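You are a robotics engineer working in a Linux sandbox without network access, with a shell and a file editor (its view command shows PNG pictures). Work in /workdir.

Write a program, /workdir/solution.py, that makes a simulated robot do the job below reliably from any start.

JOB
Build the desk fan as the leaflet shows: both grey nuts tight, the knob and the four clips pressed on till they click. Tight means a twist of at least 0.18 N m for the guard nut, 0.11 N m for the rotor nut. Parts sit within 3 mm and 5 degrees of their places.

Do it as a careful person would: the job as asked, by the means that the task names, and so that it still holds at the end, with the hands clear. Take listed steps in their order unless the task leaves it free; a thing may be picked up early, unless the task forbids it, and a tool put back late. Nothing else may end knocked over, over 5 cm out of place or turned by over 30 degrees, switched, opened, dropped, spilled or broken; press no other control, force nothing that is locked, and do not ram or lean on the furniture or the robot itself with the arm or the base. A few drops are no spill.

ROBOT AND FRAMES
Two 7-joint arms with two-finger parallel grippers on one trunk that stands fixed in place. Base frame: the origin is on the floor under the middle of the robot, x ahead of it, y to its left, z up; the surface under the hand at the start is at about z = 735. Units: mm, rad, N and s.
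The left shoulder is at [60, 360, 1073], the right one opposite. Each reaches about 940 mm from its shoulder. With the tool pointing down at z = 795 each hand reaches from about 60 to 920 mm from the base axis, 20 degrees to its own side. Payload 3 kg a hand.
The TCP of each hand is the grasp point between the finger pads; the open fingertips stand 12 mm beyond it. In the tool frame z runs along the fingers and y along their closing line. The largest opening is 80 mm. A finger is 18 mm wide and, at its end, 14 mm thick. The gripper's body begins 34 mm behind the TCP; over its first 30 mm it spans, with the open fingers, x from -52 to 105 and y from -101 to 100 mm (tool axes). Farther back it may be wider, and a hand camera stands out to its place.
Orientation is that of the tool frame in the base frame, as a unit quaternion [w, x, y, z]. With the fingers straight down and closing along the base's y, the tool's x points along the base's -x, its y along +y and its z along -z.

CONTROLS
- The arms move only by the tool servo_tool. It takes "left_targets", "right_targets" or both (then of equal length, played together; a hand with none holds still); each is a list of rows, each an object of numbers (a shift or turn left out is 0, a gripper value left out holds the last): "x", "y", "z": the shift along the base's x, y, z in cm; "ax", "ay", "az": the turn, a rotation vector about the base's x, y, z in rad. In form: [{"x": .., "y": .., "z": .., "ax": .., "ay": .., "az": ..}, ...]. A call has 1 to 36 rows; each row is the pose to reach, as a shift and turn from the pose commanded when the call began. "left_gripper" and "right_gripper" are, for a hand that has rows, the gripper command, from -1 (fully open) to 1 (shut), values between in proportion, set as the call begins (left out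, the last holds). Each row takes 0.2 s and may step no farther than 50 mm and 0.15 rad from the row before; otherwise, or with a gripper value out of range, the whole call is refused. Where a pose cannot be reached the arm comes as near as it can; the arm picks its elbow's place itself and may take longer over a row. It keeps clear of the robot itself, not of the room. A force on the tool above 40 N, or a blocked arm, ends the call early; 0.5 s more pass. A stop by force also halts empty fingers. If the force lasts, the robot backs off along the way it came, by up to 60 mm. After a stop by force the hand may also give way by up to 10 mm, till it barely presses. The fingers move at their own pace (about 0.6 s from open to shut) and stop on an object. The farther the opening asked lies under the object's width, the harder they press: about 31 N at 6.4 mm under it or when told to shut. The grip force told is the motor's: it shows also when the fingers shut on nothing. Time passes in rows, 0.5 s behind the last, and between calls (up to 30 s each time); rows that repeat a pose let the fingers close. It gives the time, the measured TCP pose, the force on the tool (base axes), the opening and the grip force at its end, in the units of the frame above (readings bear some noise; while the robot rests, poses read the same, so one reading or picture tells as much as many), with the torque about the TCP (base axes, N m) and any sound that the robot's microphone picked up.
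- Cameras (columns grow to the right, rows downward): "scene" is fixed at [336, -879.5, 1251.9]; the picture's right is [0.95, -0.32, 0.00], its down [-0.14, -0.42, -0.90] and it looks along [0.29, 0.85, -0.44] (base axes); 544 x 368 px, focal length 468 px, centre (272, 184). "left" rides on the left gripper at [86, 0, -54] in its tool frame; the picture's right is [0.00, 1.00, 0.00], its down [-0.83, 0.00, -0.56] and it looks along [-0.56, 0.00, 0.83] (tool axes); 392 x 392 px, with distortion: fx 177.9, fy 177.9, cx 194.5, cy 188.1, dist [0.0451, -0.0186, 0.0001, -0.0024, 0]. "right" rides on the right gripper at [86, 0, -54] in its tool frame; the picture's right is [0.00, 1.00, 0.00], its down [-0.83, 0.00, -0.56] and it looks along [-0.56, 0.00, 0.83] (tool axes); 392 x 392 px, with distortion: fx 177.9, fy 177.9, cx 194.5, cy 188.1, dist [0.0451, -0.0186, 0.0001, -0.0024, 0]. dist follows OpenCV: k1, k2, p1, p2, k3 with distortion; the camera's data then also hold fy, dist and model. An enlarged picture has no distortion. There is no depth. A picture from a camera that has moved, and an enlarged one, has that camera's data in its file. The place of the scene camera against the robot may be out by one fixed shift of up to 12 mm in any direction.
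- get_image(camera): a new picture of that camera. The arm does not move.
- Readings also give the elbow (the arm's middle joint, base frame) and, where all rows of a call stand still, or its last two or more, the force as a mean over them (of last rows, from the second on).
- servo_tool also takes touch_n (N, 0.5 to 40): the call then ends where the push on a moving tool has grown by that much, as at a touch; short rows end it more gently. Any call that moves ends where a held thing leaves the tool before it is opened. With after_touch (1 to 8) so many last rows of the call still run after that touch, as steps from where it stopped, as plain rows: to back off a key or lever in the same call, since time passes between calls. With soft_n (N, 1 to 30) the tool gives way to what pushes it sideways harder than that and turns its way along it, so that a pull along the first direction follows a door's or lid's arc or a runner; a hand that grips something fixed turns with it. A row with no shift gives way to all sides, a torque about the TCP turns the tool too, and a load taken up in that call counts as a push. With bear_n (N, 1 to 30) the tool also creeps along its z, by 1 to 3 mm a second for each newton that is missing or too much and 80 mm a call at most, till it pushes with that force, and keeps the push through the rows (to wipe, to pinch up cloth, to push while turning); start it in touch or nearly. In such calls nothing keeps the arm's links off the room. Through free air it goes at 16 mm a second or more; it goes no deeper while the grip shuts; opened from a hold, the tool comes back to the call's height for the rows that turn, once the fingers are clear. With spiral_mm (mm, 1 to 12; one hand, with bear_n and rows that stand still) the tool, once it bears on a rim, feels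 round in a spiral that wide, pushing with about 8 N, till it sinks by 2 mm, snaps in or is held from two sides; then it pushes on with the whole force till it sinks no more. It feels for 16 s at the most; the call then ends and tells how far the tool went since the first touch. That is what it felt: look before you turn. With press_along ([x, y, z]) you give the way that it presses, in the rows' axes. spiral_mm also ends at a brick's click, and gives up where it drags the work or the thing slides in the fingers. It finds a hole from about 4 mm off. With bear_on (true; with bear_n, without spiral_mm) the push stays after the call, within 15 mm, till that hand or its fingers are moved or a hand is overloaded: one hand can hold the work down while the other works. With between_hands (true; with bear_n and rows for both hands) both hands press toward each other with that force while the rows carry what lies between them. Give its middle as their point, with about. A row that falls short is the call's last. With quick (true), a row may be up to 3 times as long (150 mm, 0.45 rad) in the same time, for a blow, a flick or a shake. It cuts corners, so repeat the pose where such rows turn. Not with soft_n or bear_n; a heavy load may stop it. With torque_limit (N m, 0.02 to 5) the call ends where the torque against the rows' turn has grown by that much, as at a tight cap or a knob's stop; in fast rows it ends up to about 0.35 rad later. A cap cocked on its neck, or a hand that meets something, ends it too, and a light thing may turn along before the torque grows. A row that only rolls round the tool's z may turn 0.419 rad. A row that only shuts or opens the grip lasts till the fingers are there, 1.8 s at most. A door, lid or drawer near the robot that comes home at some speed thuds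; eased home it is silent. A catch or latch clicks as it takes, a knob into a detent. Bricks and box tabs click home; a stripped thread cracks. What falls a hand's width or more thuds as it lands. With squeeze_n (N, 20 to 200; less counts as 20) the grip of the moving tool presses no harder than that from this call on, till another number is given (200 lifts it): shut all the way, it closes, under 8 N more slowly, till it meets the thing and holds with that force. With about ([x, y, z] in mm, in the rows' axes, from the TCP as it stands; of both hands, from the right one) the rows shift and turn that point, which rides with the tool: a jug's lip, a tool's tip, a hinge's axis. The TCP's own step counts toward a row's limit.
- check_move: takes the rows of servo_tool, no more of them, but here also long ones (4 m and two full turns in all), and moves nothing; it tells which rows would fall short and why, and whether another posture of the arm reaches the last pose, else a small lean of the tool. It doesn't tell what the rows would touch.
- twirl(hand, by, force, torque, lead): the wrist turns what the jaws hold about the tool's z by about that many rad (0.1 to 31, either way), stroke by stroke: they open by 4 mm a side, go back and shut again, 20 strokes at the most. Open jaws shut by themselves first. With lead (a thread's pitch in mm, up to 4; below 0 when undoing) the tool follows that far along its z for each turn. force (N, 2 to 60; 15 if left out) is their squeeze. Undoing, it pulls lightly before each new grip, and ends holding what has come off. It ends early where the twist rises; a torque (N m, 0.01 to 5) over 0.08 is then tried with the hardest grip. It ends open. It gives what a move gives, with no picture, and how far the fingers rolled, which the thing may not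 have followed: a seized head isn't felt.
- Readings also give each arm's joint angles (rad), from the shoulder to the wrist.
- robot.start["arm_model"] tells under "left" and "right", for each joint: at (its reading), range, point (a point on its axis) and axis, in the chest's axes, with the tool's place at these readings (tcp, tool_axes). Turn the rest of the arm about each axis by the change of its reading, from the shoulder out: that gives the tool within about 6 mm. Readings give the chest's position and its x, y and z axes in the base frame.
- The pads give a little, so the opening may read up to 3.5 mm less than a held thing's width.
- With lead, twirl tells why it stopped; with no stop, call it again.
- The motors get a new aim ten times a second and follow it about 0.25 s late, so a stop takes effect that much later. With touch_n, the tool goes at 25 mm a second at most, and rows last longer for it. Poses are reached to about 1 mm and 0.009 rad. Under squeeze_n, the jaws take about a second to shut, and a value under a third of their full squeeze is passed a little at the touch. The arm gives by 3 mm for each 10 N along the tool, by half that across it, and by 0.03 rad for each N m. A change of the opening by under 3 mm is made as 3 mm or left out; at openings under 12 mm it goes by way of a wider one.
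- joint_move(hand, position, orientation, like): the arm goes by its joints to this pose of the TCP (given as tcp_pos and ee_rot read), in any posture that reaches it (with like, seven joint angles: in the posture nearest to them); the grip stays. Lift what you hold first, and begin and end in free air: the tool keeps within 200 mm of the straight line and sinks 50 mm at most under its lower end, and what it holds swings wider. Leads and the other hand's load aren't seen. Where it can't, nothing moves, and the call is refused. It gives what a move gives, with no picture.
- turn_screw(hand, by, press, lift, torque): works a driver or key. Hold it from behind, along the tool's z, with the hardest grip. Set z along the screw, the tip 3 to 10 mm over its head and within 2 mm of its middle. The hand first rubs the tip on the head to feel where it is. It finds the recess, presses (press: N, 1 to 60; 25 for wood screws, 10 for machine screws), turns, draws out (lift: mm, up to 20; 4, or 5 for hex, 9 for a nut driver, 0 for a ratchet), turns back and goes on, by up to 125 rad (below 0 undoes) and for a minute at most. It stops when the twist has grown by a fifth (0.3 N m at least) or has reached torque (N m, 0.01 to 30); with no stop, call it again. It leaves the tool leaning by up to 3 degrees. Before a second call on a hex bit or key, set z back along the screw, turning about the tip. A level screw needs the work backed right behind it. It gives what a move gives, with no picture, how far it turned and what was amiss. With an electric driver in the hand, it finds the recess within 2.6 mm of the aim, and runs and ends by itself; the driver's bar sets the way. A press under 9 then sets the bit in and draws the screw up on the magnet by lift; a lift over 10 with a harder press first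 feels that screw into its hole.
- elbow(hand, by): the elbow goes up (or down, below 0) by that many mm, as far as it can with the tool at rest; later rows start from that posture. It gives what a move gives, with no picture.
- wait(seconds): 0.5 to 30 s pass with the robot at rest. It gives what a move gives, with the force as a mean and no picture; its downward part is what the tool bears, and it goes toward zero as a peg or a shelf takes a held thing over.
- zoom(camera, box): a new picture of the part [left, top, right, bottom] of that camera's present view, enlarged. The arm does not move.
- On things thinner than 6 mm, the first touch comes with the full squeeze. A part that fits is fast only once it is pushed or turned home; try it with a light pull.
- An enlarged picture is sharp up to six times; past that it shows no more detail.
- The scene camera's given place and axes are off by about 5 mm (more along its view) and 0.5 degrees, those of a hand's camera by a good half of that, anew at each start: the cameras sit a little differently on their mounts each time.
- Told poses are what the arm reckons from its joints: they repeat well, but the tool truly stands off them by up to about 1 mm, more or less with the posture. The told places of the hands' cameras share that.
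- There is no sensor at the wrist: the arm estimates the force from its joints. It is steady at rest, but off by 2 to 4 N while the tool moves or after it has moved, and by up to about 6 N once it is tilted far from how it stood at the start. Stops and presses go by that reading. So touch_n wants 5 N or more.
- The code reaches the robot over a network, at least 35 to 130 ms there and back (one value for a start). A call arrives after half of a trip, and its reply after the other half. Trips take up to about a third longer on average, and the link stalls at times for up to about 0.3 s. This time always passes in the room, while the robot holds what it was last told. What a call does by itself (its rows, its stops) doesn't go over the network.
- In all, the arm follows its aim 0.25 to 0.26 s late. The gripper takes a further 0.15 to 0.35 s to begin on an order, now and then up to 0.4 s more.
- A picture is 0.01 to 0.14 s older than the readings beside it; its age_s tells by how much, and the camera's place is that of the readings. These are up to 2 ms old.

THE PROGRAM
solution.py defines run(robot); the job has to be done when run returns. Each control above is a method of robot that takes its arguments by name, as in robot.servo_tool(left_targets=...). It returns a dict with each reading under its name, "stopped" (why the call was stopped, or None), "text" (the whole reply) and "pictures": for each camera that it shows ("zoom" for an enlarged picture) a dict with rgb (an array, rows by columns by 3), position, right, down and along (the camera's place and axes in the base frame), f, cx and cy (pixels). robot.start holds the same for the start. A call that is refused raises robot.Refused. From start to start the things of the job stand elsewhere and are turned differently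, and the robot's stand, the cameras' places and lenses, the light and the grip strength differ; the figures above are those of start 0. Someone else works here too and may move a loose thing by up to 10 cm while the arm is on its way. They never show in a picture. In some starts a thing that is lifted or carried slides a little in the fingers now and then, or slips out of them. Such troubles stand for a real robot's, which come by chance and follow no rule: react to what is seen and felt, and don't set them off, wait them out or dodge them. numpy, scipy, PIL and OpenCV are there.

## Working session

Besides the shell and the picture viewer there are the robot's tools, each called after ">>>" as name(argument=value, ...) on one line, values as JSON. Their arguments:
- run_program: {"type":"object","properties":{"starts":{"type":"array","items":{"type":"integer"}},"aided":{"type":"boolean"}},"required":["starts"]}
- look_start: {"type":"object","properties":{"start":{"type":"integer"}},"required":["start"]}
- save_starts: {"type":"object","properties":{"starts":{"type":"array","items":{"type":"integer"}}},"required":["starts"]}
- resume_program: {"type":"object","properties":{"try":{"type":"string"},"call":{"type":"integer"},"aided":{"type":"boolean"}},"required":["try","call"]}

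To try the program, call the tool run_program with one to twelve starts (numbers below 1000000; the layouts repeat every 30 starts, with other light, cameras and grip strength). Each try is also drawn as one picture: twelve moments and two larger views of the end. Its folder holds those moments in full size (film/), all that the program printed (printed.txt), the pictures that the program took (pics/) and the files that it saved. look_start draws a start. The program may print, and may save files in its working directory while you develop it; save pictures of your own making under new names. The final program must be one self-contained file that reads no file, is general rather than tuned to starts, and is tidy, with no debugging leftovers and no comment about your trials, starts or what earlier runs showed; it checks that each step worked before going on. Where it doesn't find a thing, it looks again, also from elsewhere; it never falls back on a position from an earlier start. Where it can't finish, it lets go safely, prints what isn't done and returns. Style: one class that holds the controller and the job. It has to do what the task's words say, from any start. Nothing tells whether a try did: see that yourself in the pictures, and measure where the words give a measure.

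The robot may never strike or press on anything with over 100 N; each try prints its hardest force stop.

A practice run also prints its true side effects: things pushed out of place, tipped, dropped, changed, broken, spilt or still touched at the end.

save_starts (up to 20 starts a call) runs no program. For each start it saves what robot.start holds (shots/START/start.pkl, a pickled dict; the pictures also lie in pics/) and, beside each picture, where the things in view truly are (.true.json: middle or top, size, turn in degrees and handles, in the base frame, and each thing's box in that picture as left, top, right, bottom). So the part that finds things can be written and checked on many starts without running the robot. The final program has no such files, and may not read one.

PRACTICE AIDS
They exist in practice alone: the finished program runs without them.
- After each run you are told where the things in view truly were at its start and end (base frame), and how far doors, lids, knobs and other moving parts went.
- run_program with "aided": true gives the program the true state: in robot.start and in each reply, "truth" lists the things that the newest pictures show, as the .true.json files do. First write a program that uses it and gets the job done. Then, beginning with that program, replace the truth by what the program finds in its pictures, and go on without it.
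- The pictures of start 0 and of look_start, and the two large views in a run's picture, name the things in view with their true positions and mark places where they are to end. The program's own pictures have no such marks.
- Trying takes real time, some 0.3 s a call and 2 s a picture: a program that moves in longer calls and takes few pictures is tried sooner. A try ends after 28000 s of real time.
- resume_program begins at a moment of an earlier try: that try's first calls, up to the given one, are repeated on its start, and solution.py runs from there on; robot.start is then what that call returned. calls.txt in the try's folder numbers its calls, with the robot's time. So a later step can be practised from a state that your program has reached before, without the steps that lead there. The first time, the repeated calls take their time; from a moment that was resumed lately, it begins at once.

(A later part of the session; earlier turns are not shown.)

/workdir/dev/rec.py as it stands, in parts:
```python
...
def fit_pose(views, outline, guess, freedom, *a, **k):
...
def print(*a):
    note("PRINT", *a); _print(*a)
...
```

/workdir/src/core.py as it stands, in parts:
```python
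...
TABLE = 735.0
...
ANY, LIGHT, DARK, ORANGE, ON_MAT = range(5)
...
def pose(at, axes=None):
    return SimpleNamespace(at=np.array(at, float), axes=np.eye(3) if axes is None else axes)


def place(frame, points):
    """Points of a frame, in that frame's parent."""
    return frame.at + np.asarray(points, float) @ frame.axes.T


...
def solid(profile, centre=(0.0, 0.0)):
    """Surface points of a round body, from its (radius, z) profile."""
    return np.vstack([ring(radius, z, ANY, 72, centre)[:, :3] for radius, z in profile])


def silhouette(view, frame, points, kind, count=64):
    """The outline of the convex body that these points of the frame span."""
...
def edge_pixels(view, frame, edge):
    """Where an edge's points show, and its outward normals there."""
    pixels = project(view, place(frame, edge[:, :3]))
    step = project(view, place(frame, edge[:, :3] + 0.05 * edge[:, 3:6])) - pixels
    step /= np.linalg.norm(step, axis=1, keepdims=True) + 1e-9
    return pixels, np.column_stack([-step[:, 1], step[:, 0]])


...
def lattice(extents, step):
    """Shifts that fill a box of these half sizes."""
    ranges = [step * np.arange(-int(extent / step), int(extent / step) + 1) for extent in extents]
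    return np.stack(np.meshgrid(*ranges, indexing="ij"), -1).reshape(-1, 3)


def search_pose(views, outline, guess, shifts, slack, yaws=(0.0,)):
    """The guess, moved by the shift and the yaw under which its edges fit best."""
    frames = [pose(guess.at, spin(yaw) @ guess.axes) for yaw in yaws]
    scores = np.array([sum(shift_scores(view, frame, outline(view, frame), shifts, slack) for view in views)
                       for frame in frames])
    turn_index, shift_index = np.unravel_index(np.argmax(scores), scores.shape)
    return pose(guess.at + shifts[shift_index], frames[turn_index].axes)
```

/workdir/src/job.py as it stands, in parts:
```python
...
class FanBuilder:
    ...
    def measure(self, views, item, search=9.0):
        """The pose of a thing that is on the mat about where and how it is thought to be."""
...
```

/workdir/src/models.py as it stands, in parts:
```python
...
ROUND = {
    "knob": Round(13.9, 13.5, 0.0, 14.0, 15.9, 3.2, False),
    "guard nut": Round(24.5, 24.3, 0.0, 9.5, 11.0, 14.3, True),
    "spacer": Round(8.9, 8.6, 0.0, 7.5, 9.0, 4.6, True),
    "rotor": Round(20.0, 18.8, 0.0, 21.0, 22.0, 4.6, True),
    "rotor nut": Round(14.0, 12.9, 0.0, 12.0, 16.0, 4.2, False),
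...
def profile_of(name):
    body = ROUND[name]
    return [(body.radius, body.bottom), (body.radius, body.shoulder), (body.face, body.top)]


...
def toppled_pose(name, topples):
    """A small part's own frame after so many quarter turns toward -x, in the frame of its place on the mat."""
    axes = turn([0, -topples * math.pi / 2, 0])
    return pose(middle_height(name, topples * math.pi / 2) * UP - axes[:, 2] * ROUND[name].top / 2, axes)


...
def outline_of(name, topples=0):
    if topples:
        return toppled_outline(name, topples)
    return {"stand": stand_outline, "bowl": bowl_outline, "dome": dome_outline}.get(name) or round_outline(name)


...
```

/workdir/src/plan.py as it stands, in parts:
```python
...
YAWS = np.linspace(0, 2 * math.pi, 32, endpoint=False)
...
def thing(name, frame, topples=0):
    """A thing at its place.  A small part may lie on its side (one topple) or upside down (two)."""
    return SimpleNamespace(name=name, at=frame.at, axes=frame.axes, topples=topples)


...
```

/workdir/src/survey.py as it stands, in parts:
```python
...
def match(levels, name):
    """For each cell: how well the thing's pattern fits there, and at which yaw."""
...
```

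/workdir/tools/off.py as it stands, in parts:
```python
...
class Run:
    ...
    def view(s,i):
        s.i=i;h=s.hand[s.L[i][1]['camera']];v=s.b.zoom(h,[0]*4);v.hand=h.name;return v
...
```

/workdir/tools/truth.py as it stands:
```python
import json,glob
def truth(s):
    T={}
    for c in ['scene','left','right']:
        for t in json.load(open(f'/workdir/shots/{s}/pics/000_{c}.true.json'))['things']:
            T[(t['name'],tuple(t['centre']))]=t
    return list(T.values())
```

```bash
cd /workdir && sed -n 430,860p src/job.py
```

```text
        grips, opening, plans = grips_of(item.name, leans, item.topples, cants), opening_for(item.name), []
        for hand in self.hands:
            stances = [stance_of(hand, chain(item, grip)) for grip in grips]
            views = self.costs(hand, [self.viewpoints(item, stance)[0] for stance in stances], opening)
            costs = self.costs(hand, stances, opening, item, berth) + np.minimum(0.3 * views, 15) + 3 * hand.parked
            plans.append((costs.min(), hand, grips[np.argmin(costs)]))
        return min(plans, key=lambda plan: plan[0])

    def accept(self, item, seen):
        """Take over what was measured of a thing.  Tells whether it lies as it was thought to."""
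        if seen.support < (0.4 if item.name == "stand" else 0.55):
            self.impostors.append(item)
            raise Trouble(f"the {item.name} isn't where it was")
        as_thought = seen.topples == item.topples and abs(wrapped(yaw_of(seen) - yaw_of(item))) < 0.3
        item.at, item.axes, item.topples = seen.at, seen.axes, seen.topples
        return as_thought

    def find(self, hand, item, grip):
        """Measure a loose thing from above and from close by, and end over it.  Tells whether the grip still suits it."""
        name, opening = item.name, opening_for(item.name)
        stance = stance_of(hand, chain(item, grip))
        self.travel(hand, self.first_possible(hand, self.viewpoints(item, stance), opening), opening, rest=2)
        views = self.look_at(hand, name, item)
        if not self.accept(item, (self.measure_small if name in SMALL else self.measure)(views, item)):
            return False
        over = 40 if name in ("stand", "bowl") else discs_of(item)[0, 2] - TABLE + 38 - grip.at[2]
        self.travel(hand, raised(stance_of(hand, chain(item, grip)), over), rest=2)
        close = self.look_at(hand, name, item)
        self.accept(copy.copy(item), self.measure(close, item, search=0))
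        self.accept(item, self.measure(views + close, item, search=0))
        if item.topples == 1 and not ROUND[name].through and grip.axes[0, 0] < 0:
            if bore_shows(close[0], name, chain(item, toppled_pose(name, 1)), ROUND[name].top):
                item.axes = spin(math.pi) @ item.axes
                return False
        return True

    def grip(self, hand, item, grip):
        """Pick a thing up.  Leaves it, and tells so, if it turns out to lie otherwise than planned for."""
        name = item.name
        if not self.find(hand, item, grip):
            return False
        if self.move(hand, stance_of(hand, chain(item, grip)), pace=5, rest=2, touch_n=12):
            raise Trouble(f"the fingers met something beside the {name}")
        held = chain(inverse(self.tool(hand)), item)
        self.stay(hand, 6, opening=0)
        if not -3 < self.reading(hand, "width") - PARTS[name].width < 3 or self.reading(hand, "width") < 1:
            raise Trouble(f"the fingers didn't close on the {name}")
        if name != "bowl":  # the pads square the thing up and centre it
            held = chain(pose([0, 0, 0], turn([math.atan(held.axes[1, 2] / held.axes[2, 2]), 0, 0])), held)
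            held.at[1] = 0.0
        hand.holds, hand.first_sight = thing(name, held, item.topples), None
        if name == "stand":
            self.stand = None
        else:
            self.loose = [other for other in self.loose if other is not item]
        if name in ROUND and name != "dome" and not item.topples:
            hand.first_sight = self.see_held(hand)
        self.lift(hand, 25, pace=15)
        self.check_hold(hand)
        return True

    def see_held(self, hand):
        """Where the hand's camera sees the held part, in the tool's frame, and how surely."""
        name = hand.holds.name
        views = self.look_at(hand, name, chain(self.tool(hand), hand.holds))
        guess = chain(views[0].tool, hand.holds)
        if name in GUARDS:
            seen = fit_pose(views, outline_of(name), guess, [2, 2, 2, .03, .03, .05], (3, 2, 1.2, .8, .6))
        else:
            seen = fit_pose(views, outline_of(name), guess, [1.5, 1.5, .05, .05, .05, 0], (2, 1.2, .8, .5, .5))
        held = thing(name, chain(inverse(views[0].tool), seen))
        held.support = seen.support
        return held

    def check_hold(self, hand):
        """Make sure that the held part is still where it is thought to be."""
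        name = hand.holds.name
        if name not in GUARDS and not hand.first_sight:
            return
        seen = self.see_held(hand)
        if seen.support < 0.45:
            raise Trouble(f"the {name} sits badly in the fingers")
        if name in GUARDS:
            hand.holds = seen
            return
        change = chain(inverse(hand.first_sight), seen)
        if np.linalg.norm(change.at) > 2.8 or tilt_of(change) > 0.11:
            raise Trouble(f"the {name} has slid in the fingers")

    def plan_release(self, hand, choices, berth=WIDE_BERTH):
        """Of these choices (cost, pose) for the held part: the pose that the hand can best give it."""
        stances = np.array([self.carrying(hand, frame) for _, frame in choices])
        costs = self.costs(hand, stances, opening_for(hand.holds.name), berth=berth)
        costs += np.abs(stances[:, 5] - self.here(hand)[5]) + [cost for cost, _ in choices]
        if not np.isfinite(costs.min()):
            raise Trouble(f"no room to put the {hand.holds.name} down")
        return choices[np.argmin(costs)][1]

    def release(self, hand):
        name, hand.holds = hand.holds.name, None
        self.stay(hand, 4, opening=opening_for(name))
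        self.lift(hand, 50)

    def set_down(self, hand, choices):
        """Put the held thing on the mat."""
        name, topples = hand.holds.name, hand.holds.topples
        frame = self.plan_release(hand, choices)
        stance = self.carrying(hand, frame)
        self.travel(hand, raised(stance, 18))
        self.move(hand, raised(stance, -2), pace=3, touch_n=7)
        if name == "stand":
            self.stand = thing(name, frame)
        else:
            self.loose.append(thing(name, frame, topples))
        self.release(hand)

    def shift_aside(self, item, others=()):
        """Take a part in whatever way it can be gripped, and put it down at a handy place."""
        cost, hand, grip = self.plan_grip(item, ANY_LEAN)
        if not np.isfinite(cost):
            cost, hand, grip = self.plan_grip(item, ANY_LEAN, (0.0, *CANTS.get(item.name, ())), 5.0)
        if not np.isfinite(cost):
            raise Trouble(f"no way to grip the {item.name}")
        if self.grip(hand, item, grip):
            self.set_down(hand, self.free_spots(hand, others))

    def tip_up(self, item):
        """Give a toppled part a quarter turn toward upright: take it leaning one way, and put it down leaning the other."""
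        name = item.name
        cost, hand, grip = self.plan_grip(item, (TIPPING_LEAN,))
        if not np.isfinite(cost):
            self.shift_aside(item)
        elif self.grip(hand, item, grip):
            lean = -1.0 if item.topples == 2 and radius_of(name) > 10 else -0.8
            height = middle_height(name, item.topples * math.pi / 2 - TIPPING_LEAN + lean)
            hand.holds = thing(name, inverse(tipping_grip(height, 0.0, lean)), item.topples - 1)
            self.set_down(hand, self.free_spots(hand))

    def drag_rotor(self, item):
        """Draw the rotor toward the robot, with the fingertips on its hub."""
        plans = []
        for hand, way in itertools.product(self.hands, np.linspace(-1.2, 1.2, 13)):
            out = math.atan2(*(item.at - hand.shoulder)[1::-1])
            axes = spin(out + math.pi) @ turn([0, 0.8, 0]) @ DOWN
            start = stance_of(hand, pose(item.at + 37 * UP - 11 * heading(out), axes))
            pull = -np.clip(np.linalg.norm((item.at - hand.shoulder)[:2]) - 720, 30, 90) * heading(out + way)
            path = item.at + np.linspace(0, 1, 8)[:, None] * pull
            room = min(np.linalg.norm(path - other.at, axis=1).min() - radius_of(other.name)
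                       for other in [self.stand, *self.loose] if other is not item) - radius_of("rotor")
            stances = [start, start + [*pull, 0, 0, 0]]
            plans.append((self.costs(hand, stances, 0, item).max() + 20 * abs(way) + 3 * max(0, 15 - room), hand, stances, pull))
        cost, hand, (start, end), pull = min(plans, key=lambda plan: plan[0])
        if not np.isfinite(cost):
            raise Trouble("the rotor is out of reach")
        self.travel(hand, raised(start, 45), opening=0, rest=3)
        seen = self.measure(self.look_at(hand, "rotor", item), item)
        shift = np.array([*(seen.at - item.at), 0, 0, 0])
        if seen.support < 0.45 or not self.move(hand, raised(start + shift, -5), pace=4, touch_n=6):
            raise Trouble("the rotor isn't where it was")
        self.move(hand, self.here(hand) + end - start, pace=6, bear_n=6, press_along=[0, 0, -1])
        self.lift(hand, 40)
        self.survey()

    def take(self, name):
        """Pick up a part so that it can go on the fan; right it or fetch it nearer first if it lies badly for that."""
        for _ in range(9):
            items = [item for item in self.loose if item.name == name]
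            if not items:
                raise Trouble(f"the {name} isn't to be seen")
            plans = [(*self.plan_grip(item, PARTS[name].leans), item) for item in items]
            cost, hand, grip, item = min(plans, key=lambda plan: (plan[3].topples > 0, plan[0]))
            if item.topples:
                self.tip_up(item)
            elif np.isfinite(cost):
                if self.grip(hand, item, grip):
                    return hand
            elif name == "rotor":
                self.drag_rotor(item)
            else:
                self.shift_aside(item)
        raise Trouble(f"no way to grip the {name}")

    # The steps of the leaflet

    def site_stand(self):
        """Carry the stand to free mat near the robot, where both hands have room round it."""
        if not self.stand:
            raise Trouble("the stand isn't to be seen")
        stand, site = self.stand, thing("stand", pose(self.work_spot()))
        for item in list(self.loose):
            if np.linalg.norm(item.at - site.at) < elbow_room(item.name) - CELL:
                self.shift_aside(item, [site])
        cost, hand, grip = self.plan_grip(stand, (0,))
        if np.linalg.norm(site.at - stand.at) > 30 and np.isfinite(cost):
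            choices = self.stand_choices(site.at)
            self.grip(hand, stand, grip)
            self.set_down(hand, choices)
        self.measure_fan(hand, self.here(hand)[5] if abs(self.here(hand)[5]) < 1.6 else 0.0)

    def stand_choices(self, spot):
        """The stand's poses at a spot, with costs for crowding the parts and for leaving the hands no room at the knob."""
        feet = np.array([discs_of(thing("stand", pose(spot, spin(yaw))))[:2] for yaw in YAWS])
        feet[..., 2] = TABLE
        costs = 50 * np.maximum(0, 12 - least_gap(feet, np.vstack([TRUNK, *map(discs_of, self.loose)]), self.leaflet, flat=True))
        grip = grip_pose("knob", math.pi, PARTS["knob"].leans[0])
        for hand in self.hands:
            stances = [stance_of(hand, chain(pose(spot + spin(yaw) @ (PIN - 10 * UP), spin(yaw)), grip)) for yaw in YAWS]
            costs += np.minimum(self.costs(hand, stances, opening_for("knob"), self.stand), 200)
        return [(2 * cost, pose(spot, spin(yaw))) for cost, yaw in zip(costs, YAWS)]

    def lower_onto(self, hand, frame, part):
        """Lower the held part to its rest; tells whether it went onto its post."""
        def stance(z):
            return self.carrying(hand, pose([*frame.at[:2], TABLE + z], frame.axes))

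        name = hand.holds.name
        self.move(hand, stance(part.entry + 3), pace=5, touch_n=8)
        self.move(hand, stance(part.entry + 2.5), pace=5)
        self.move(hand, stance(part.rest - (0.7 if name == "bowl" else 3)), pace=1.5 if part.entry - part.rest < 20 else 2.5,
                  rest=2, touch_n=7)
        held = self.see_held(hand) if name == "bowl" else hand.holds
        return getattr(held, "support", 1) > 0.45 and chain(self.tool(hand), held).at[2] < TABLE + part.entry - part.fit

    def bring_near(self, hand):
        """Carry the held part toward the fan low over the mat, where it can't fall far, and only then raise it."""
        start = self.here(hand)
        away = (chain(self.tool(hand), hand.holds).at - self.stand.at) * [1, 1, 0]
        share = max(0.0, 1 - (190 + radius_of(hand.holds.name)) / np.linalg.norm(away))
        first, last, _ = self.way(hand, start - [*(share * away), 0, 0, 0], None)
        self.move(hand, first, last, raised(last, max(0.0, TABLE + 200 - last[2])), pace=30, rest=0)

    def put_on(self, name, peg):
        """Take a part and lower it onto its post, feeling round for it if need be."""
        part = PARTS[name]
        hand = self.take(name)
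        at = self.seat(name, peg).at + (part.rest - part.seat) * UP
        yaws = yaw_of(self.stand) + (YAWS[::8] if name in GUARDS else YAWS)
        frame = self.plan_release(hand, [(0.0, pose(at, spin(yaw))) for yaw in yaws], CLOSE_BERTH)
        stand_yaw, yaw = yaw_of(self.stand), self.carrying(hand, frame)[5]
        if name != "knob":
            self.bring_near(hand)
        seat = self.measure_post(hand, name, peg, yaw)
        axes = spin(yaw_of(self.stand) - stand_yaw) @ frame.axes
        hover = {"knob": 50, "dome": 208}.get(name, 199)
        self.travel(hand, self.carrying(hand, pose([*seat.at[:2], TABLE + hover], axes)), rest=2)
        self.check_hold(hand)
        if name in GUARDS:
            self.move(hand, self.carrying(hand, pose([*seat.at[:2], TABLE + part.entry + 14], axes)), pace=5, rest=2, touch_n=8)
            self.check_hold(hand)
        for offset in SEEK:
            if self.lower_onto(hand, pose(seat.at + spin(yaw) @ [*offset, 0] * (0.8 if name == "bowl" else 1), axes), part):
                self.offered = True
                self.release(hand)
                return hand, seat
            self.lift(hand, 10 if name in GUARDS else 6, pace=4)
            self.check_hold(hand)
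        raise Trouble(f"the {name} doesn't go on")

    def height_on_fan(self, hand, name, seat):
        """How far over its seat the hand's camera sees a part, or None if it isn't there."""
        part, outline = PARTS[name], outline_of(name)
        views = self.look_at(hand, name, pose(seat.at + (part.rest - part.seat) * UP, seat.axes))
        seen = search_pose(views, outline, pose(seat.at + 4 * UP, seat.axes), lattice((0, 0, 8), 0.5), 0.8)
        tilt = .02 * (name in GUARDS)
        seen = fit_pose(views, outline, seen, [.5, .5, 3, tilt, tilt, tilt], (2, 1.2, .8, .5))
        return seen.at[2] - seat.at[2] if seen.support > 0.5 else None

    def inspect(self, name, seat):
        """Look for a part on the fan, from above and then from aside.  Moves the seat to it and tells its height."""
        part, outline, opening = PARTS[name], outline_of(name), opening_for(name)
        rest = pose(seat.at + (part.rest - part.seat) * UP, seat.axes)
        hand, stance = self.hand_at(name, rest, part.leans[:1])
        heights = (210, 260) if name in GUARDS else (130, 190, 250)
        self.travel(hand, self.first_possible(hand, [overlooking(seat.at, stance[5], z) for z in heights], opening), opening, rest=2)
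        views = self.look_at(hand, name, seat)
        seen = search_pose(views, outline, seat, lattice((9, 9, 0), 0.8), 0.8)
        seen = fit_pose(views, outline, seen, [2, 2, 4, 0, 0, .05 * (name in GUARDS)], (2, 1.2, .8, .5))
        if seen.support < 0.5:
            return None
        shift = (seen.at - seat.at) * [1, 1, 0]
        self.travel(hand, raised(stance + [*shift, 0, 0, 0], 50), rest=2)
        height = self.height_on_fan(hand, name, pose(seat.at + shift, seen.axes))
        if height is not None:
            seat.at = seat.at + shift
        return height

    def hand_at(self, name, frame, leans):
        """The hand and stance that suit best for working on a part at this pose."""
        grips, plans = grips_of(name, leans), []
        for hand in self.hands:
            stances = np.array([stance_of(hand, chain(frame, grip)) for grip in grips])
            costs = self.costs(hand, stances, opening_for(name), berth=CLOSE_BERTH)
            costs += np.abs(stances[:, 5] - self.here(hand)[5]) + 8 * hand.parked
            plans.append((costs.min(), hand, stances[np.argmin(costs)]))
        cost, hand, stance = min(plans, key=lambda plan: plan[0])
        if not np.isfinite(cost):
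            raise Trouble(f"no room to work on the {name}")
        return hand, stance

    def press(self, name, seat):
        """Press a part home with the shut fingertips, till it clicks."""
        lean, top = PARTS[name].leans[0], seat.at + top_of(name) * UP
        hand, stance = self.hand_at(name, seat, (lean,))
        stance[:3] = top + (12 * math.cos(lean) + 7 * math.sin(lean)) * UP + 12 * lean * heading(stance[5])
        self.travel(hand, raised(stance, 24), opening=0, rest=4)
        self.move(hand, raised(stance, -6), pace=3, touch_n=7)
        for force in (20, 26, 30, 30):
            if not self.snaps:
                self.stay(hand, 6, bear_n=force, press_along=[0, 0, -1])
        self.lift(hand, 40)
        if not self.snaps:
            raise Trouble(f"the {name} didn't click")
        return hand

    def regrip_nut(self, hand, name, axis, room):
        """Open, turn the wrist back to leave this much room for turning, and centre on the nut."""
        stance = upright([*axis[:2], TABLE + (150.3 if name == "guard nut" else 188.5)], self.here(hand)[5])
        roll = hand.side * arm_state(hand, stance[None]).roll[0]
        self.roll(hand, max(0.0, room - LAST_JOINT_SWING - roll), wait=3, opening=PARTS[name].width + 15)
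        stance[5] = self.here(hand)[5]
        for _ in range(3):
            self.move(hand, stance, pace=8, rest=2, touch_n=12)
            if abs(self.tool(hand).at[2] - stance[2]) < 0.7:
                break

    def tighten(self, name, seat):
        """Run a nut down its thread, and twist it tight while bearing on it."""
        hand, stance = self.hand_at(name, pose(seat.at + 7 * UP), (0,))
        self.travel(hand, upright(seat.at + 70 * UP, stance[5]), opening=PARTS[name].width + 15)
        while self.strokes < 7:
            self.regrip_nut(hand, name, seat.at, 4.8)
            self.strokes += 1
            self.roll(hand, -4.7, wait=6, sink=0.9, opening=0)
        self.regrip_nut(hand, name, seat.at, 3.0)
        reply = self.call("twirl", hand=hand.name, by=12, force=20, torque=0.08, lead=0.2)
        if "twist" not in (reply["stopped"] or ""):
            raise Trouble(f"the {name} doesn't come to its seat")
        for force in (8, 12, 16) if name == "guard nut" else (3, 6, 9):
            self.regrip_nut(hand, name, seat.at, 2.5)
            self.stay(hand, 5, opening=0)
            twists = []
            for _ in range(5):
                self.roll(hand, -0.12, pace=0.03, bear_n=force)
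                twists.append(self.reading(hand, "moment")[2])
            self.stay(hand, 4, opening=PARTS[name].width + 15)
            self.lift(hand, 45 if np.mean(twists[1:]) > TIGHT[name] + 0.07 else 4)
            if np.mean(twists[1:]) > TIGHT[name] + 0.07:
                return
        raise Trouble(f"the {name} doesn't get tight")

    def fit(self, name, peg=0):
        """Put a part on the fan, unless it is there already, and make it fast."""
        seat, height = self.seat(name, peg), None
        if self.setbacks and (self.offered or not any(item.name == name for item in self.loose)):
            height = self.inspect(name, seat)
        if height is None:
            self.snaps = self.strokes = 0
            hand, seat = self.put_on(name, peg)
            height = self.height_on_fan(hand, name, seat)
        if height is None:
            raise Trouble(f"the {name} isn't on the fan")
        if name in TIGHT:
            self.tighten(name, seat)
            height = self.inspect(name, seat)
            self.stand.at[:2] = seat.at[:2]
        elif name in ("knob", "clip"):
            height = self.height_on_fan(self.press(name, seat), name, seat)
        if height is None or height > 2:
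            raise Trouble(f"the {name} isn't down on its seat")
        self.fitted.append((name, peg))
        self.offered, self.snaps, self.strokes = False, 0, 0

    def prepare(self):
        for hand in self.hands:
            calibrated = self.calibrate(hand)
            self.park(hand)
            if not calibrated:
                self.calibrate(hand)
        self.survey()

    def check_pegs(self):
        self.measure_pegs(min(self.hands, key=lambda hand: hand.parked))

    def let_go(self):
        """Leave both hands empty and clear of everything."""
        for hand in self.hands:
            if hand.holds:
                self.lift(hand, 30, pace=10)
                self.set_down(hand, self.free_spots(hand))
            elif not hand.parked:
                self.stay(hand, 4, opening=min(80.0, self.reading(hand, "width") + 16))
                self.lift(hand, np.clip(TABLE + 325 - self.tool(hand).at[2], 0, 40), pace=15)

    def attempt(self, step, *arguments):
        """Do a step; after a setback look at the table anew and try again."""
        for self.setbacks in range(TRIES):
            try:
                if self.setbacks:
                    self.let_go()
                    self.survey()
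                step(*arguments)
                return True
            except Trouble as trouble:
                print(f"Setback at {self.now['t']:.0f} s: {trouble}.")
        return False

    def build(self):
        steps = [("looking round", self.prepare), ("placing the stand", self.site_stand)]
        for name in ("knob", "bowl", "guard nut", "spacer", "rotor", "rotor nut", "dome"):
            steps.append((name, self.fit, name))
            if name in TIGHT:
                steps.append(("finding the pegs", self.check_pegs))
        steps += [(f"clip {peg + 1}", self.fit, "clip", peg) for peg in range(4)]
        while steps and self.attempt(*steps[0][1:]):
            steps.pop(0)
        try:
            self.let_go()
            for hand in self.hands:
                self.park(hand)
        except Trouble as trouble:
            print(f"While clearing the hands: {trouble}.")
        print("Not done: " + ", ".join(step[0] for step in steps) + "." if steps else "The fan is built.")


def run(robot):
    FanBuilder(robot).build()
```

```bash
cd /workdir && cat dev/rec.py; cat build.py; cat tools/off.py; cat tools/sub.py; cat dev/ly0.py; cat dev/far0.py; cat dev/t1.py; cat tools/ex.sh; ls runs | tail -30; ls dev tools
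```

```text
# ---------------- development recorder ----------------
import pickle, time, traceback, os, sys
np.set_printoptions(suppress=True, precision=2, linewidth=170)
_T = open("trace.txt", "w")
_FITS = []
def note(*a):
    _T.write(" ".join(map(str, a)) + "\n"); _T.flush()
def _draw(view, items, text):
    im = (255 * (view.rgb / 255.) ** .7).astype(np.uint8).copy()
    for frame, edge, col in items:
        px, n = edge_pixels(view, frame, edge); ok = in_sight(view, px)
        for p in px[ok]:
            cv2.circle(im, tuple(np.round(p * 16).astype(int)), 15, col, -1, cv2.LINE_AA, 4)
    cv2.putText(im, text, (3, 13), 0, .42, (255, 255, 0), 1, cv2.LINE_AA)
    return im
_fit_pose = fit_pose
def fit_pose(views, outline, guess, freedom, *a, **k):
    r = _fit_pose(views, outline, guess, freedom, *a, **k)
    n = len(_FITS); _FITS.append(n)
    who = sys._getframe(1).f_code.co_name + "<" + sys._getframe(2).f_code.co_name + " " + str(sys._getframe(1).f_locals.get("name", ""))
    ims = [_draw(v, [(r, outline(v, r), (255, 0, 0))], f"{n} {who} c{Recorder.n} s={r.support:.2f}") for v in views[:4]]
    h = max(i.shape[0] for i in ims)
    cv2.imwrite(f"fit{n:03d}.jpg", np.hstack([np.pad(i, ((0, h - i.shape[0]), (0, 0), (0, 0))) for i in ims])[..., ::-1], [1, 88])
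    note(f"  fit{n:03d} {who} at", r.at, "moved", r.at - guess.at, "turn(deg)", np.degrees(turn_of(r.axes @ guess.axes.T)), "support %.2f" % r.support)
    return r
def _pack(r):
    r = dict(r); r["pictures"] = {n: {**p, "rgb": cv2.imencode(".png", p["rgb"])[1]} for n, p in r.get("pictures", {}).items()}
    return r
def _unpack(r):
    r = dict(r); r["pictures"] = {n: {**p, "rgb": cv2.imdecode(p["rgb"], 1)} for n, p in r["pictures"].items()}
    return r
class Recorder:
    n = 0
    def __init__(s, robot):
        s._r = robot; s.start = robot.start; s.Refused = robot.Refused; s.pics = []; s.verbose = False; s.old = []
        if globals().get("REPLAY"):
            s.old = [(n, k, _unpack(r)) for n, k, r in pickle.loads(b"".join(open(f, "rb").read() for f in sorted(__import__("glob").glob(REPLAY[0] + "/replies.*"))))[:REPLAY[1] + 1]]
            s.start = s.old.pop(0)[2]
        s.last = dict(s.start); s.replies = [("start", {}, _pack(s.start))]
    known = {}
    def truths(s, r, h):
        tcp = np.array(s.last[h + "_tcp_pos"]); R = Rotation.from_quat(np.roll(s.last[h + "_ee_rot"], -1)).as_matrix()
        for t in r.get("truth") or []:
            if not any(w in t["name"] for w in ("fan", "guard", "knob", "nut", "spacer")): continue
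            c = np.array(t["centre"]); old = s.known.setdefault(t["name"], [])
            if any(np.abs(c - o[0]).max() < 1.5 and abs(t["tilt"] - o[1]) < 2 and abs(wrapped(math.radians(t["yaw"] - o[2]))) < .06 for o in old[-8:]): continue
            old.append((c, t["tilt"], t["yaw"]))
            if len(old) > (4 if "clip" in t["name"] else 1):
                note("    TRUE", t["name"], c.astype(int), "yaw", int(t["yaw"]), "tilt", t["tilt"], *(("rel", (c - tcp) @ R) if np.linalg.norm(c - tcp) < 95 and s.last[h + "_grasp_force"] > 5 else ()))
    def __getattr__(s, name):
        f = getattr(s._r, name)
        def g(**k):
            if s.old:
                n, _, r = s.old.pop(0)
                assert n == name, f"replay mismatch at call {Recorder.n + 1}: {n} vs {name}"
                if not s.old: note("---- replay ends with the next call ----")
            else:
                try: r = f(**k)
                except s.Refused as e:
                    note("REFUSED", name, str(e)[:300]); raise
            Recorder.n += 1
            s.replies.append((name, k, _pack(r)))
            s.last.update({a: b for a, b in r.items() if a != "pictures"})
            who = []
            fr = sys._getframe(2)
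            while fr is not None and len(who) < 3:
                if fr.f_code.co_name not in ('servo', 'move', 'zoom', 'look', 'look_at', '<listcomp>', 'attempt', 'build', 'run', 'stay'): who.append(fr.f_code.co_name)
                fr = fr.f_back
            h = k.get("hand") or k.get("camera") or ("left" if "left_targets" in k else "right" if "right_targets" in k else s.last.get("_h", "right")); s.last["_h"] = h
            opts = {a: b for a, b in k.items() if not a.endswith("targets") and a not in ("hand", "camera")}
            if name in ("zoom", "get_image"):
                note(f"c{Recorder.n} {name} {h}", "<".join(who)); s.truths(r, h)
            elif name == "check_move":
                note(f"c{Recorder.n} check", h, r["text"][:160].replace("\n", " "))
            else:
                if h not in ("left", "right"): h = "right"
                L = s.last
                extra = [l for l in r["text"].split("\n") if l and not l.startswith(("left_", "right_", "t:", "chest")) and "joints allow" not in l and l != r.get("stopped")]
                note(f"c{Recorder.n} t={L['t']} {name} {h[0]} n={len(k.get(h + '_targets', []))}", opts or "", "<".join(who), "|", L[h + "_tcp_pos"], "F", L[h + "_force"], "M", L[h + "_moment"],
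                     "w", L[h + "_width"], L[h + "_grasp_force"], "| STOP " + str(r["stopped"]).replace("; the commanded pose now lies on the row's line, as far along as the tool got", "").replace("the force on the tool changed by as much as was asked", "touch") if r.get("stopped") else "", "|", " ".join(extra)[:400])
                if s.verbose: note(r["text"], {a: b for a, b in r.items() if a not in ("text", "pictures", "truth") and not a.startswith(("left", "right"))})
            return r
        return g
_print = print
def print(*a):
    note("PRINT", *a); _print(*a)
_attempt = FanBuilder.attempt
def attempt(self, step, *a):
    note("==== STEP", step.__name__, *a, "t", self.now["t"]); return _attempt(self, step, *a)
FanBuilder.attempt = attempt
_survey = FanBuilder.survey
def survey(self):
    _survey(self)
    note("SURVEY", [(i.name, *i.at[:2].astype(int).tolist()) for i in [self.stand, *self.loose] if i])
_accept = FanBuilder.accept
def accept(self, item, seen):
    if seen.topples or item.topples: note("  SEEN", item.name, "topples", item.topples, "->", seen.topples, "yaw %.2f" % yaw_of(seen), "support %.2f" % seen.support)
    return _accept(self, item, seen)
FanBuilder.accept = accept
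FanBuilder.survey = survey
_check_hold = FanBuilder.see_held
def see_held(self, hand):
    r = _check_hold(self, hand)
    note("  HELD", hand.holds.name, r.at, "model", hand.holds.at, "tilt %.1f" % math.degrees(tilt_of(chain(inverse(hand.holds), r)))); return r
FanBuilder.see_held = see_held
_height = FanBuilder.height_on_fan
def height_on_fan(self, hand, name, seat):
    r = _height(self, hand, name, seat); note("  HEIGHT", name, r); return r
FanBuilder.height_on_fan = height_on_fan
_lower = FanBuilder.lower_onto
def lower_onto(self, hand, frame, part):
    name = hand.holds.name; r = _lower(self, hand, frame, part)
    note("  LOWERED", name, r, chain(self.tool(hand), hand.holds).at - [*frame.at[:2], TABLE]); return r
FanBuilder.lower_onto = lower_onto
TRIES = 5
_run = run
def run(robot):
    rec = Recorder(robot); t0 = time.process_time()
    try:
        _run(rec)
    except Exception:
        note(traceback.format_exc()); print(traceback.format_exc()[-900:])
    note("cpu", round(time.process_time() - t0, 1), "calls", Recorder.n, "t", rec.last["t"])
    blob = pickle.dumps(rec.replies)
    for k in range(0, len(blob), 30000000): open(f"replies.{k // 30000000}", "wb").write(blob[k:k + 30000000])
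import sys,glob
files=[a for a in sys.argv[1:] if ':' not in a]
t='\n\n'.join(open('/workdir/'+f).read().rstrip('\n')+'\n' for f in files)
for a in sys.argv[1:]:
    if ':' in a:
        r,n=a.split(':');t+=f"REPLAY=({glob.glob('/workdir/runs/'+r+'*')[0]!r},{n})\n"
compile(t,'s','exec');open('/workdir/solution.py','w').write(t);print('built')
"""offline helpers: rebuild calibrated views from a recorded run"""
import sys,pickle,glob,time
sys.path.insert(0,'/workdir/tools')
exec(''.join(open('/workdir/src/'+f+'.py').read() for f in('core','models','survey','plan','job')))
from truth import truth
np.set_printoptions(precision=2,suppress=True,linewidth=200)
N={'fan stand':'stand','bowl guard':'bowl','domed guard':'dome','fan rotor':'rotor','speed knob':'knob','guard nut':'guard nut','shaft spacer':'spacer','rotor nut':'rotor nut','guard clip':'clip'}
def unpack(r):
    r=dict(r);r['pictures']={n:{**p,'rgb':cv2.imdecode(p['rgb'],1)} for n,p in r['pictures'].items()};return r
class Run:
    def __init__(s,run):
        s.dir=sorted(glob.glob(f'/workdir/runs/{run}*'),key=len)[0];s.L=pickle.loads(b''.join(open(f,'rb').read() for f in sorted(glob.glob(s.dir+'/replies.*'))));s.layout=int(s.dir.split('start')[1])%30
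        s.start=unpack(s.L[0][2]);s.b=FanBuilder(s);s.hand={h.name:h for h in s.b.hands}
        for h in s.b.hands:
            s.i=next(i for i,(n,k,r) in enumerate(s.L) if n=='zoom' and k['camera']==h.name)-1
            s.b.calibrate(h)
    def _next(s,**k): s.i+=1;return unpack(s.L[s.i-1][2])
    zoom=servo_tool=_next
    Refused=KeyError
    def view(s,i):
        s.i=i;h=s.hand[s.L[i][1]['camera']];v=s.b.zoom(h,[0]*4);v.hand=h.name;return v
    def surveys(s):
        out=[];last=-99
        for i,(n,k,r) in enumerate(s.L):
            if n=='zoom' and k['box'][1]==0 and k['box'][3]==215:
                if i-last>7: out.append([])
                out[-1].append(i);last=i
        return out
    def survey_views(s,idx):
        vs=[s.view(i) for i in idx]
        for h in s.hand:
            own=[v for v in vs if v.hand==h];m=mat_hue(own)
            for v in own: v.tints=tints(v,m)
        return vs
def picture_of(o): return (255*np.dstack([o[...,BRASS_TINT]+o[...,ORANGE_TINT],.4*mat_cells(o)+o[...,BRASS_TINT]+.3*o[...,ORANGE_TINT],o[...,GREY_TINT]+.3*o[...,SOLID]]).clip(0,1)).astype(np.uint8)[::-1,::-1,::-1]
def sub(path, old, new, count=1):
    path='/workdir/src/'+path+'.py' if '/' not in path else path
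    s=open(path).read()
    assert s.count(old)>=1, (path, old)
    if count==1: assert s.count(old)==1, (path, old, s.count(old))
    open(path,'w').write(s.replace(old,new))
def between(path, start, end, new):
    path='/workdir/src/'+path+'.py' if '/' not in path else path
    s=open(path).read()
    assert s.count(start)==1,(start,s.count(start))
    i=s.index(start);j=s.index(end,i+1) if end else len(s)
    open(path,'w').write(s[:i]+new+s[j:])
exec(open('/workdir/tools/off.py').read())
import re
for run in sys.argv[1:]:
    r=Run(run);z=[];out=[];pos={}
    for l in open(r.dir+'/trace.txt'):
        m=re.match(r'c(\d+) zoom \w+ find',l)
        if m: z.append(int(m.group(1)));fresh=True
        m=re.match(r'  fit\d+ measure<(\w+) +at \[([^\]]*)\] moved \[([^\]]*)\]',l)
        if m: who=m.group(1);at=np.array(m.group(2).split(),float)
        m=re.match(r'  SEEN ([a-z ]+) topples (\d) -> (\d) yaw (\S+) support (\S+)',l)
        if m and fresh:
            fresh=False;n=m.group(1);v=r.view(z[-1]);body=ROUND[n]
            def dark(f,zz):
                br=lambda rad:np.median(sample(v.log,project(v,place(f,ring(rad,zz,ANY)[None,:,:3]))).mean(-1))
                return br(.45*body.bore)-br(body.bore+2.5)
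            if who=='measure_small':
                it=thing(n,pose([*at[:2],TABLE]));a=r.b.measure(v and [v],it,14);c=r.b.measure([v],thing(n,it,1),14)
                print(run[4:],z[-1],n,m.group(2),'up %.2f dark %.2f | side %.2f'%(a.support,dark(a,body.top),c.support),c.at[:2],'%.2f'%yaw_of(c))
            elif m.group(3)=='1':
                it=thing(n,pose([*at[:2],TABLE],spin(float(m.group(4)))),1);c=r.b.measure([v],it,0)
                print('      close',z[-1],'%.2f'%c.support,'dark %.2f'%dark(chain(c,toppled_pose(n,1)),body.top))
exec(open('/workdir/tools/off.py').read())
ims=[]
for run in sys.argv[1:]:
    r=Run(run);b=r.b;S=r.surveys();vs=r.survey_views(S[0][:12]);lv=functools.lru_cache(None)(lambda z:overhead(vs,z))
    b.leaflet=leaflet_distances(vs);b.spot_stand(lv);b.spot_parts(lv);b.map_room(mat_cells(lv(6)))
    pickle.dump((b.leaflet,b.stand,b.loose,b.room),open(f'/workdir/dev/lay{r.layout}.pkl','wb'))
    far=max((i for i in b.loose if i.name in SMALL), key=lambda i: math.hypot(i.at[0] - 60, abs(i.at[1]) - 360))
    b.stand=thing('stand',pose([420,0,TABLE]));b.loose=[far];b.fitted=[('bowl',0),('dome',0)]
    for a in ((PARTS['clip'].leans,),(ANY_LEAN,),(ANY_LEAN,(0,*CANTS['clip']),5)):
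        t0=time.time();c,h,g=b.plan_grip(far,*a);st=stance_of(h,chain(far,g));print(run,far.at,round(c),h.name,st,np.array(b.gaps(h,st[None],33,far))[:2,0],arm_state(h,st[None]).stretch,round(time.time()-t0,1)) if np.isfinite(c) else print(run,'inf')

# experiment: topple parts on purpose, then right them
def build(self):
    global bore_shows
    real_bore = bore_shows
    self.attempt(self.prepare)
    def nearest(name):
        return min((i for i in self.loose if i.name == name), key=lambda i: (-i.topples, i.at[0]))
    def force(name):
        global bore_shows
        item = nearest(name)
        first = not item.topples
        bore_shows = lambda *a: first
        if first: item.topples = 2
        old = ROUND[name]; ROUND[name] = old._replace(through=False)
        try:
            for _ in range(3):
                n = item.topples
                self.tip_up(item)
                item = nearest(name)
                if item.topples < n: break
        finally:
            bore_shows = real_bore; ROUND[name] = old
    def snap():
        keep = self.loose, self.stand
        global SURVEYS
        old = SURVEYS; SURVEYS = old[:1]
        self.survey(); SURVEYS = old
        self.loose, self.stand = keep
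    def far():
        self.shift_aside(max((i for i in self.loose if i.name in SMALL), key=lambda i: math.hypot(i.at[0] - 60, abs(i.at[1]) - 360)))
    def right(name):
        others = [i for i in self.loose if i.name == name and not i.topples] if name == "clip" and any(i.topples for i in self.loose if i.name == name) else []
        for i in others: i.name = "spacer"
        try: hand = self.take(name)
        finally:
            for i in others: i.name = name
        self.set_down(hand, self.free_spots(hand))
    def once(f, *a):
        note("==== EXP", f.__name__, *a)
        try: f(*a)
        except Trouble as t:
            print("trouble", f.__name__, *a, t)
            try: self.let_go()
            except Trouble as t: print("let_go", t)
    once(far)
    for name in ("rotor nut", "clip", "knob", "spacer"): once(force, name)
    once(snap)
    once(right, "spacer")
    for name in ("rotor nut", "clip", "knob"):
        once(force, name)
        item = nearest(name)
    flipped = [self.loose[-k] for k in (1, 2, 3)]
    once(snap)
    for i in flipped:
        if i.name == "clip": i.topples = i.topples or 2
    for name in ("rotor nut", "clip", "knob"): once(right, name)
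FanBuilder.build = build
#!/bin/sh
python tools/tr.py $1 "EXP|SEEN|PRINT|TRUE|SURVEY|set_down|release|elbow|reach" 150 | grep -v "travel<set_down" | sed -E 's/ F \[[^]]*\] M \[[^]]*\]//; s/<(once|build|<module>|force|right)//g' | cut -c1-${2:-130}
019_start0
020_start0
021_start0
022_start0
023_start0
024_start0
025_start0
026_start0
027_start0
028_start0
029_start0
030_start4
031_start12
032_start10
032_start14
032_start25
033_start1
033_start10
033_start16
033_start18
033_start21
033_start23
033_start25
033_start4
033_start7
033_start9
034_start14
034_start18
034_start24
034_start7
dev:
base0.py
c1.py
col.py
e1.py
e2.py
e3.py
el0.py
far0.py
finger.pkl
finger0.py
finger1.py
finger2.py
geo0.py
geo1.py
geo2.py
geo3.py
geo4.py
geo5.py
geo6.py
lay14.pkl
lay16.pkl
lay18.pkl
lay24.pkl
lay7.pkl
ly0.py
mf0.py
pl0.py
r0.py
rec.py
sv0.py
sv1.py
sv2.py
sv3.py
sv4.py
sv5.py
t1.py
x0.py
x1.py
x2.py
x3.py
x4.py
x5.py
x6.py
x7.py

tools:
around.py
dv.py
ex.sh
fits.py
lay.py
maps.py
mont.py
off.py
pics.py
plot.py
showlog.py
sub.py
tr.py
truth.py
tw.py
```

```bash
cd /workdir && cat > dev/ly1.py <<'EOF'
exec(open('/workdir/tools/off.py').read())
import re
def lying(name,kind):
    points = place(toppled_pose(name, 1), solid(profile_of(name)))
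    return lambda view, frame: silhouette(view, frame, points, kind)
ims=[]
for run in sys.argv[1:]:
    r=Run(run);z=[]
    for l in open(r.dir+'/trace.txt'):
        m=re.match(r'c(\d+) zoom \w+ find',l)
        if m: z.append(int(m.group(1)));fresh=True
        m=re.match(r'  fit\d+ measure<(\w+) +at \[([^\]]*)\] moved \[([^\]]*)\]',l)
        if m: who=m.group(1);at=np.array(m.group(2).split(),float)
        m=re.match(r'  SEEN ([a-z ]+) topples (\d) -> (\d) yaw (\S+) support (\S+)',l)
        if m and fresh and who=='measure_small':
            fresh=False;n=m.group(1);v=r.view(z[-1]);body=ROUND[n]
            it=thing(n,pose([*at[:2],TABLE]));a=r.b.measure([v],it,14)
            res=[]
            for ks,kf in ((ON_MAT,ON_MAT),(ON_MAT,ANY),(ANY,ANY)):
                g=search_pose([v],lying(n,ks),it,lattice((14,14,0),1.),1.,YAWS[:16]-math.pi/2)
                res.append(fit_pose([v],lying(n,kf),g,[3,3,.7,0,0,.05],(2,1.2,.8,.5,.5)))
            print(run[4:],z[-1],n,m.group(2),'up %.2f'%a.support,' '.join('%.2f'%c.support for c in res))
            if n in('clip','spacer') or max(a.support,res[1].support)<.6:
                im=(255*(v.rgb/255.)**.7).astype(np.uint8).copy()
                for f,e,col in((a,outline_of(n)(v,a),(255,0,0)),(res[1],lying(n,ANY)(v,res[1]),(255,255,0))):
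                    for p in edge_pixels(v,f,e)[0]: cv2.circle(im,tuple(np.round(p).astype(int)),1,col,-1)
                im=cv2.resize(im,(260,260));cv2.putText(im,f'{run[9:]} {z[-1]} {n} {m.group(2)}',(2,12),0,.45,(255,255,255));ims.append(im)
while len(ims)%6: ims.append(ims[0]*0)
cv2.imwrite('v/b.png',np.vstack([np.hstack(ims[i:i+6]) for i in range(0,len(ims),6)])[...,::-1])
EOF
python dev/ly1.py 034_start14 034_start24 034_start18 034_start7
```

```text
start14 38 rotor nut 2 up 0.99 0.38 0.52 0.41
start14 50 clip 2 up 0.99 0.67 0.81 0.81
start14 65 spacer 2 up 0.80 0.53 0.62 0.77
start14 96 spacer 1 up 0.48 0.62 0.89 0.89
start14 124 rotor nut 1 up 0.42 0.55 0.77 0.77
start14 138 clip 1 up 0.61 0.70 1.00 1.00
start14 174 rotor nut 0 up 0.21 0.31 0.33 0.33
start14 179 clip 2 up 0.48 0.22 0.25 0.44
start24 40 clip 2 up 0.99 0.39 0.50 0.56
start24 51 knob 2 up 0.99 0.41 0.44 0.55
start24 62 knob 2 up 0.98 0.31 0.39 0.39
start24 74 spacer 2 up 0.80 0.59 0.58 0.73
start24 85 spacer 2 up 0.88 0.59 0.73 0.72
start24 117 spacer 1 up 0.53 0.52 0.64 0.91
start24 144 clip 1 up 0.77 0.67 0.98 0.98
start24 155 clip 1 up 0.79 0.81 0.98 0.73
start24 158 knob 1 up 0.31 0.81 0.95 0.95
start24 192 clip 2 up 0.67 0.80 0.97 0.61
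start24 194 clip 1 up 0.71 0.84 0.97 0.80
start24 205 clip 1 up 0.78 0.72 0.94 0.75
start24 220 knob 0 up 0.84 0.53 0.69 0.69
start24 222 knob 2 up 0.89 0.50 0.66 0.72
start24 234 knob 1 up 0.40 0.92 0.92 0.92
start18 49 rotor nut 2 up 0.96 0.41 0.48 0.47
start18 60 clip 2 up 1.00 0.30 0.34 0.47
start18 73 knob 2 up 1.00 0.42 0.48 0.45
start18 86 spacer 2 up 0.79 0.52 0.48 0.83
start18 117 spacer 1 up 0.49 0.61 0.97 0.97
start18 124 rotor nut 1 up 0.41 0.70 0.80 0.80
start18 138 clip 1 up 0.49 0.47 0.97 0.97
start18 152 clip 1 up 0.53 0.48 0.97 0.97
start7 37 rotor nut 2 up 0.90 0.23 0.28 0.31
start7 48 clip 2 up 0.98 0.69 0.78 0.83
start7 55 knob 2 up 0.97 0.30 0.34 0.42
start7 66 spacer 2 up 0.89 0.50 0.56 0.52
start7 77 spacer 2 up 0.79 0.67 0.66 0.84
start7 108 spacer 1 up 0.37 0.53 0.58 0.73
start7 135 rotor nut 1 up 0.19 0.98 0.81 0.42
start7 139 clip 2 up 0.17 0.00 0.00 0.18
start7 143 knob 1 up 0.35 0.94 0.92 0.92
start7 154 knob 1 up 0.29 0.95 0.95 0.95
start7 165 knob 1 up 0.29 0.94 0.94 0.94
start7 196 rotor nut 1 up 0.20 0.98 0.81 0.44
start7 200 clip 2 up 0.11 0.00 0.00 0.14
start7 204 knob 1 up 0.34 0.92 0.94 0.94
start7 215 knob 1 up 0.28 0.94 0.97 0.97
start7 226 knob 1 up 0.29 0.97 0.95 0.95
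start7 237 knob 1 up 0.26 0.94 0.95 0.95
start7 248 knob 1 up 0.34 0.97 0.97 0.97
start7 259 knob 1 up 0.32 0.94 0.94 0.94
start7 270 knob 1 up 0.27 0.94 0.94 0.94
start7 281 knob 1 up 0.29 0.95 0.94 0.94
start7 292 knob 1 up 0.31 0.94 0.94 0.94
```

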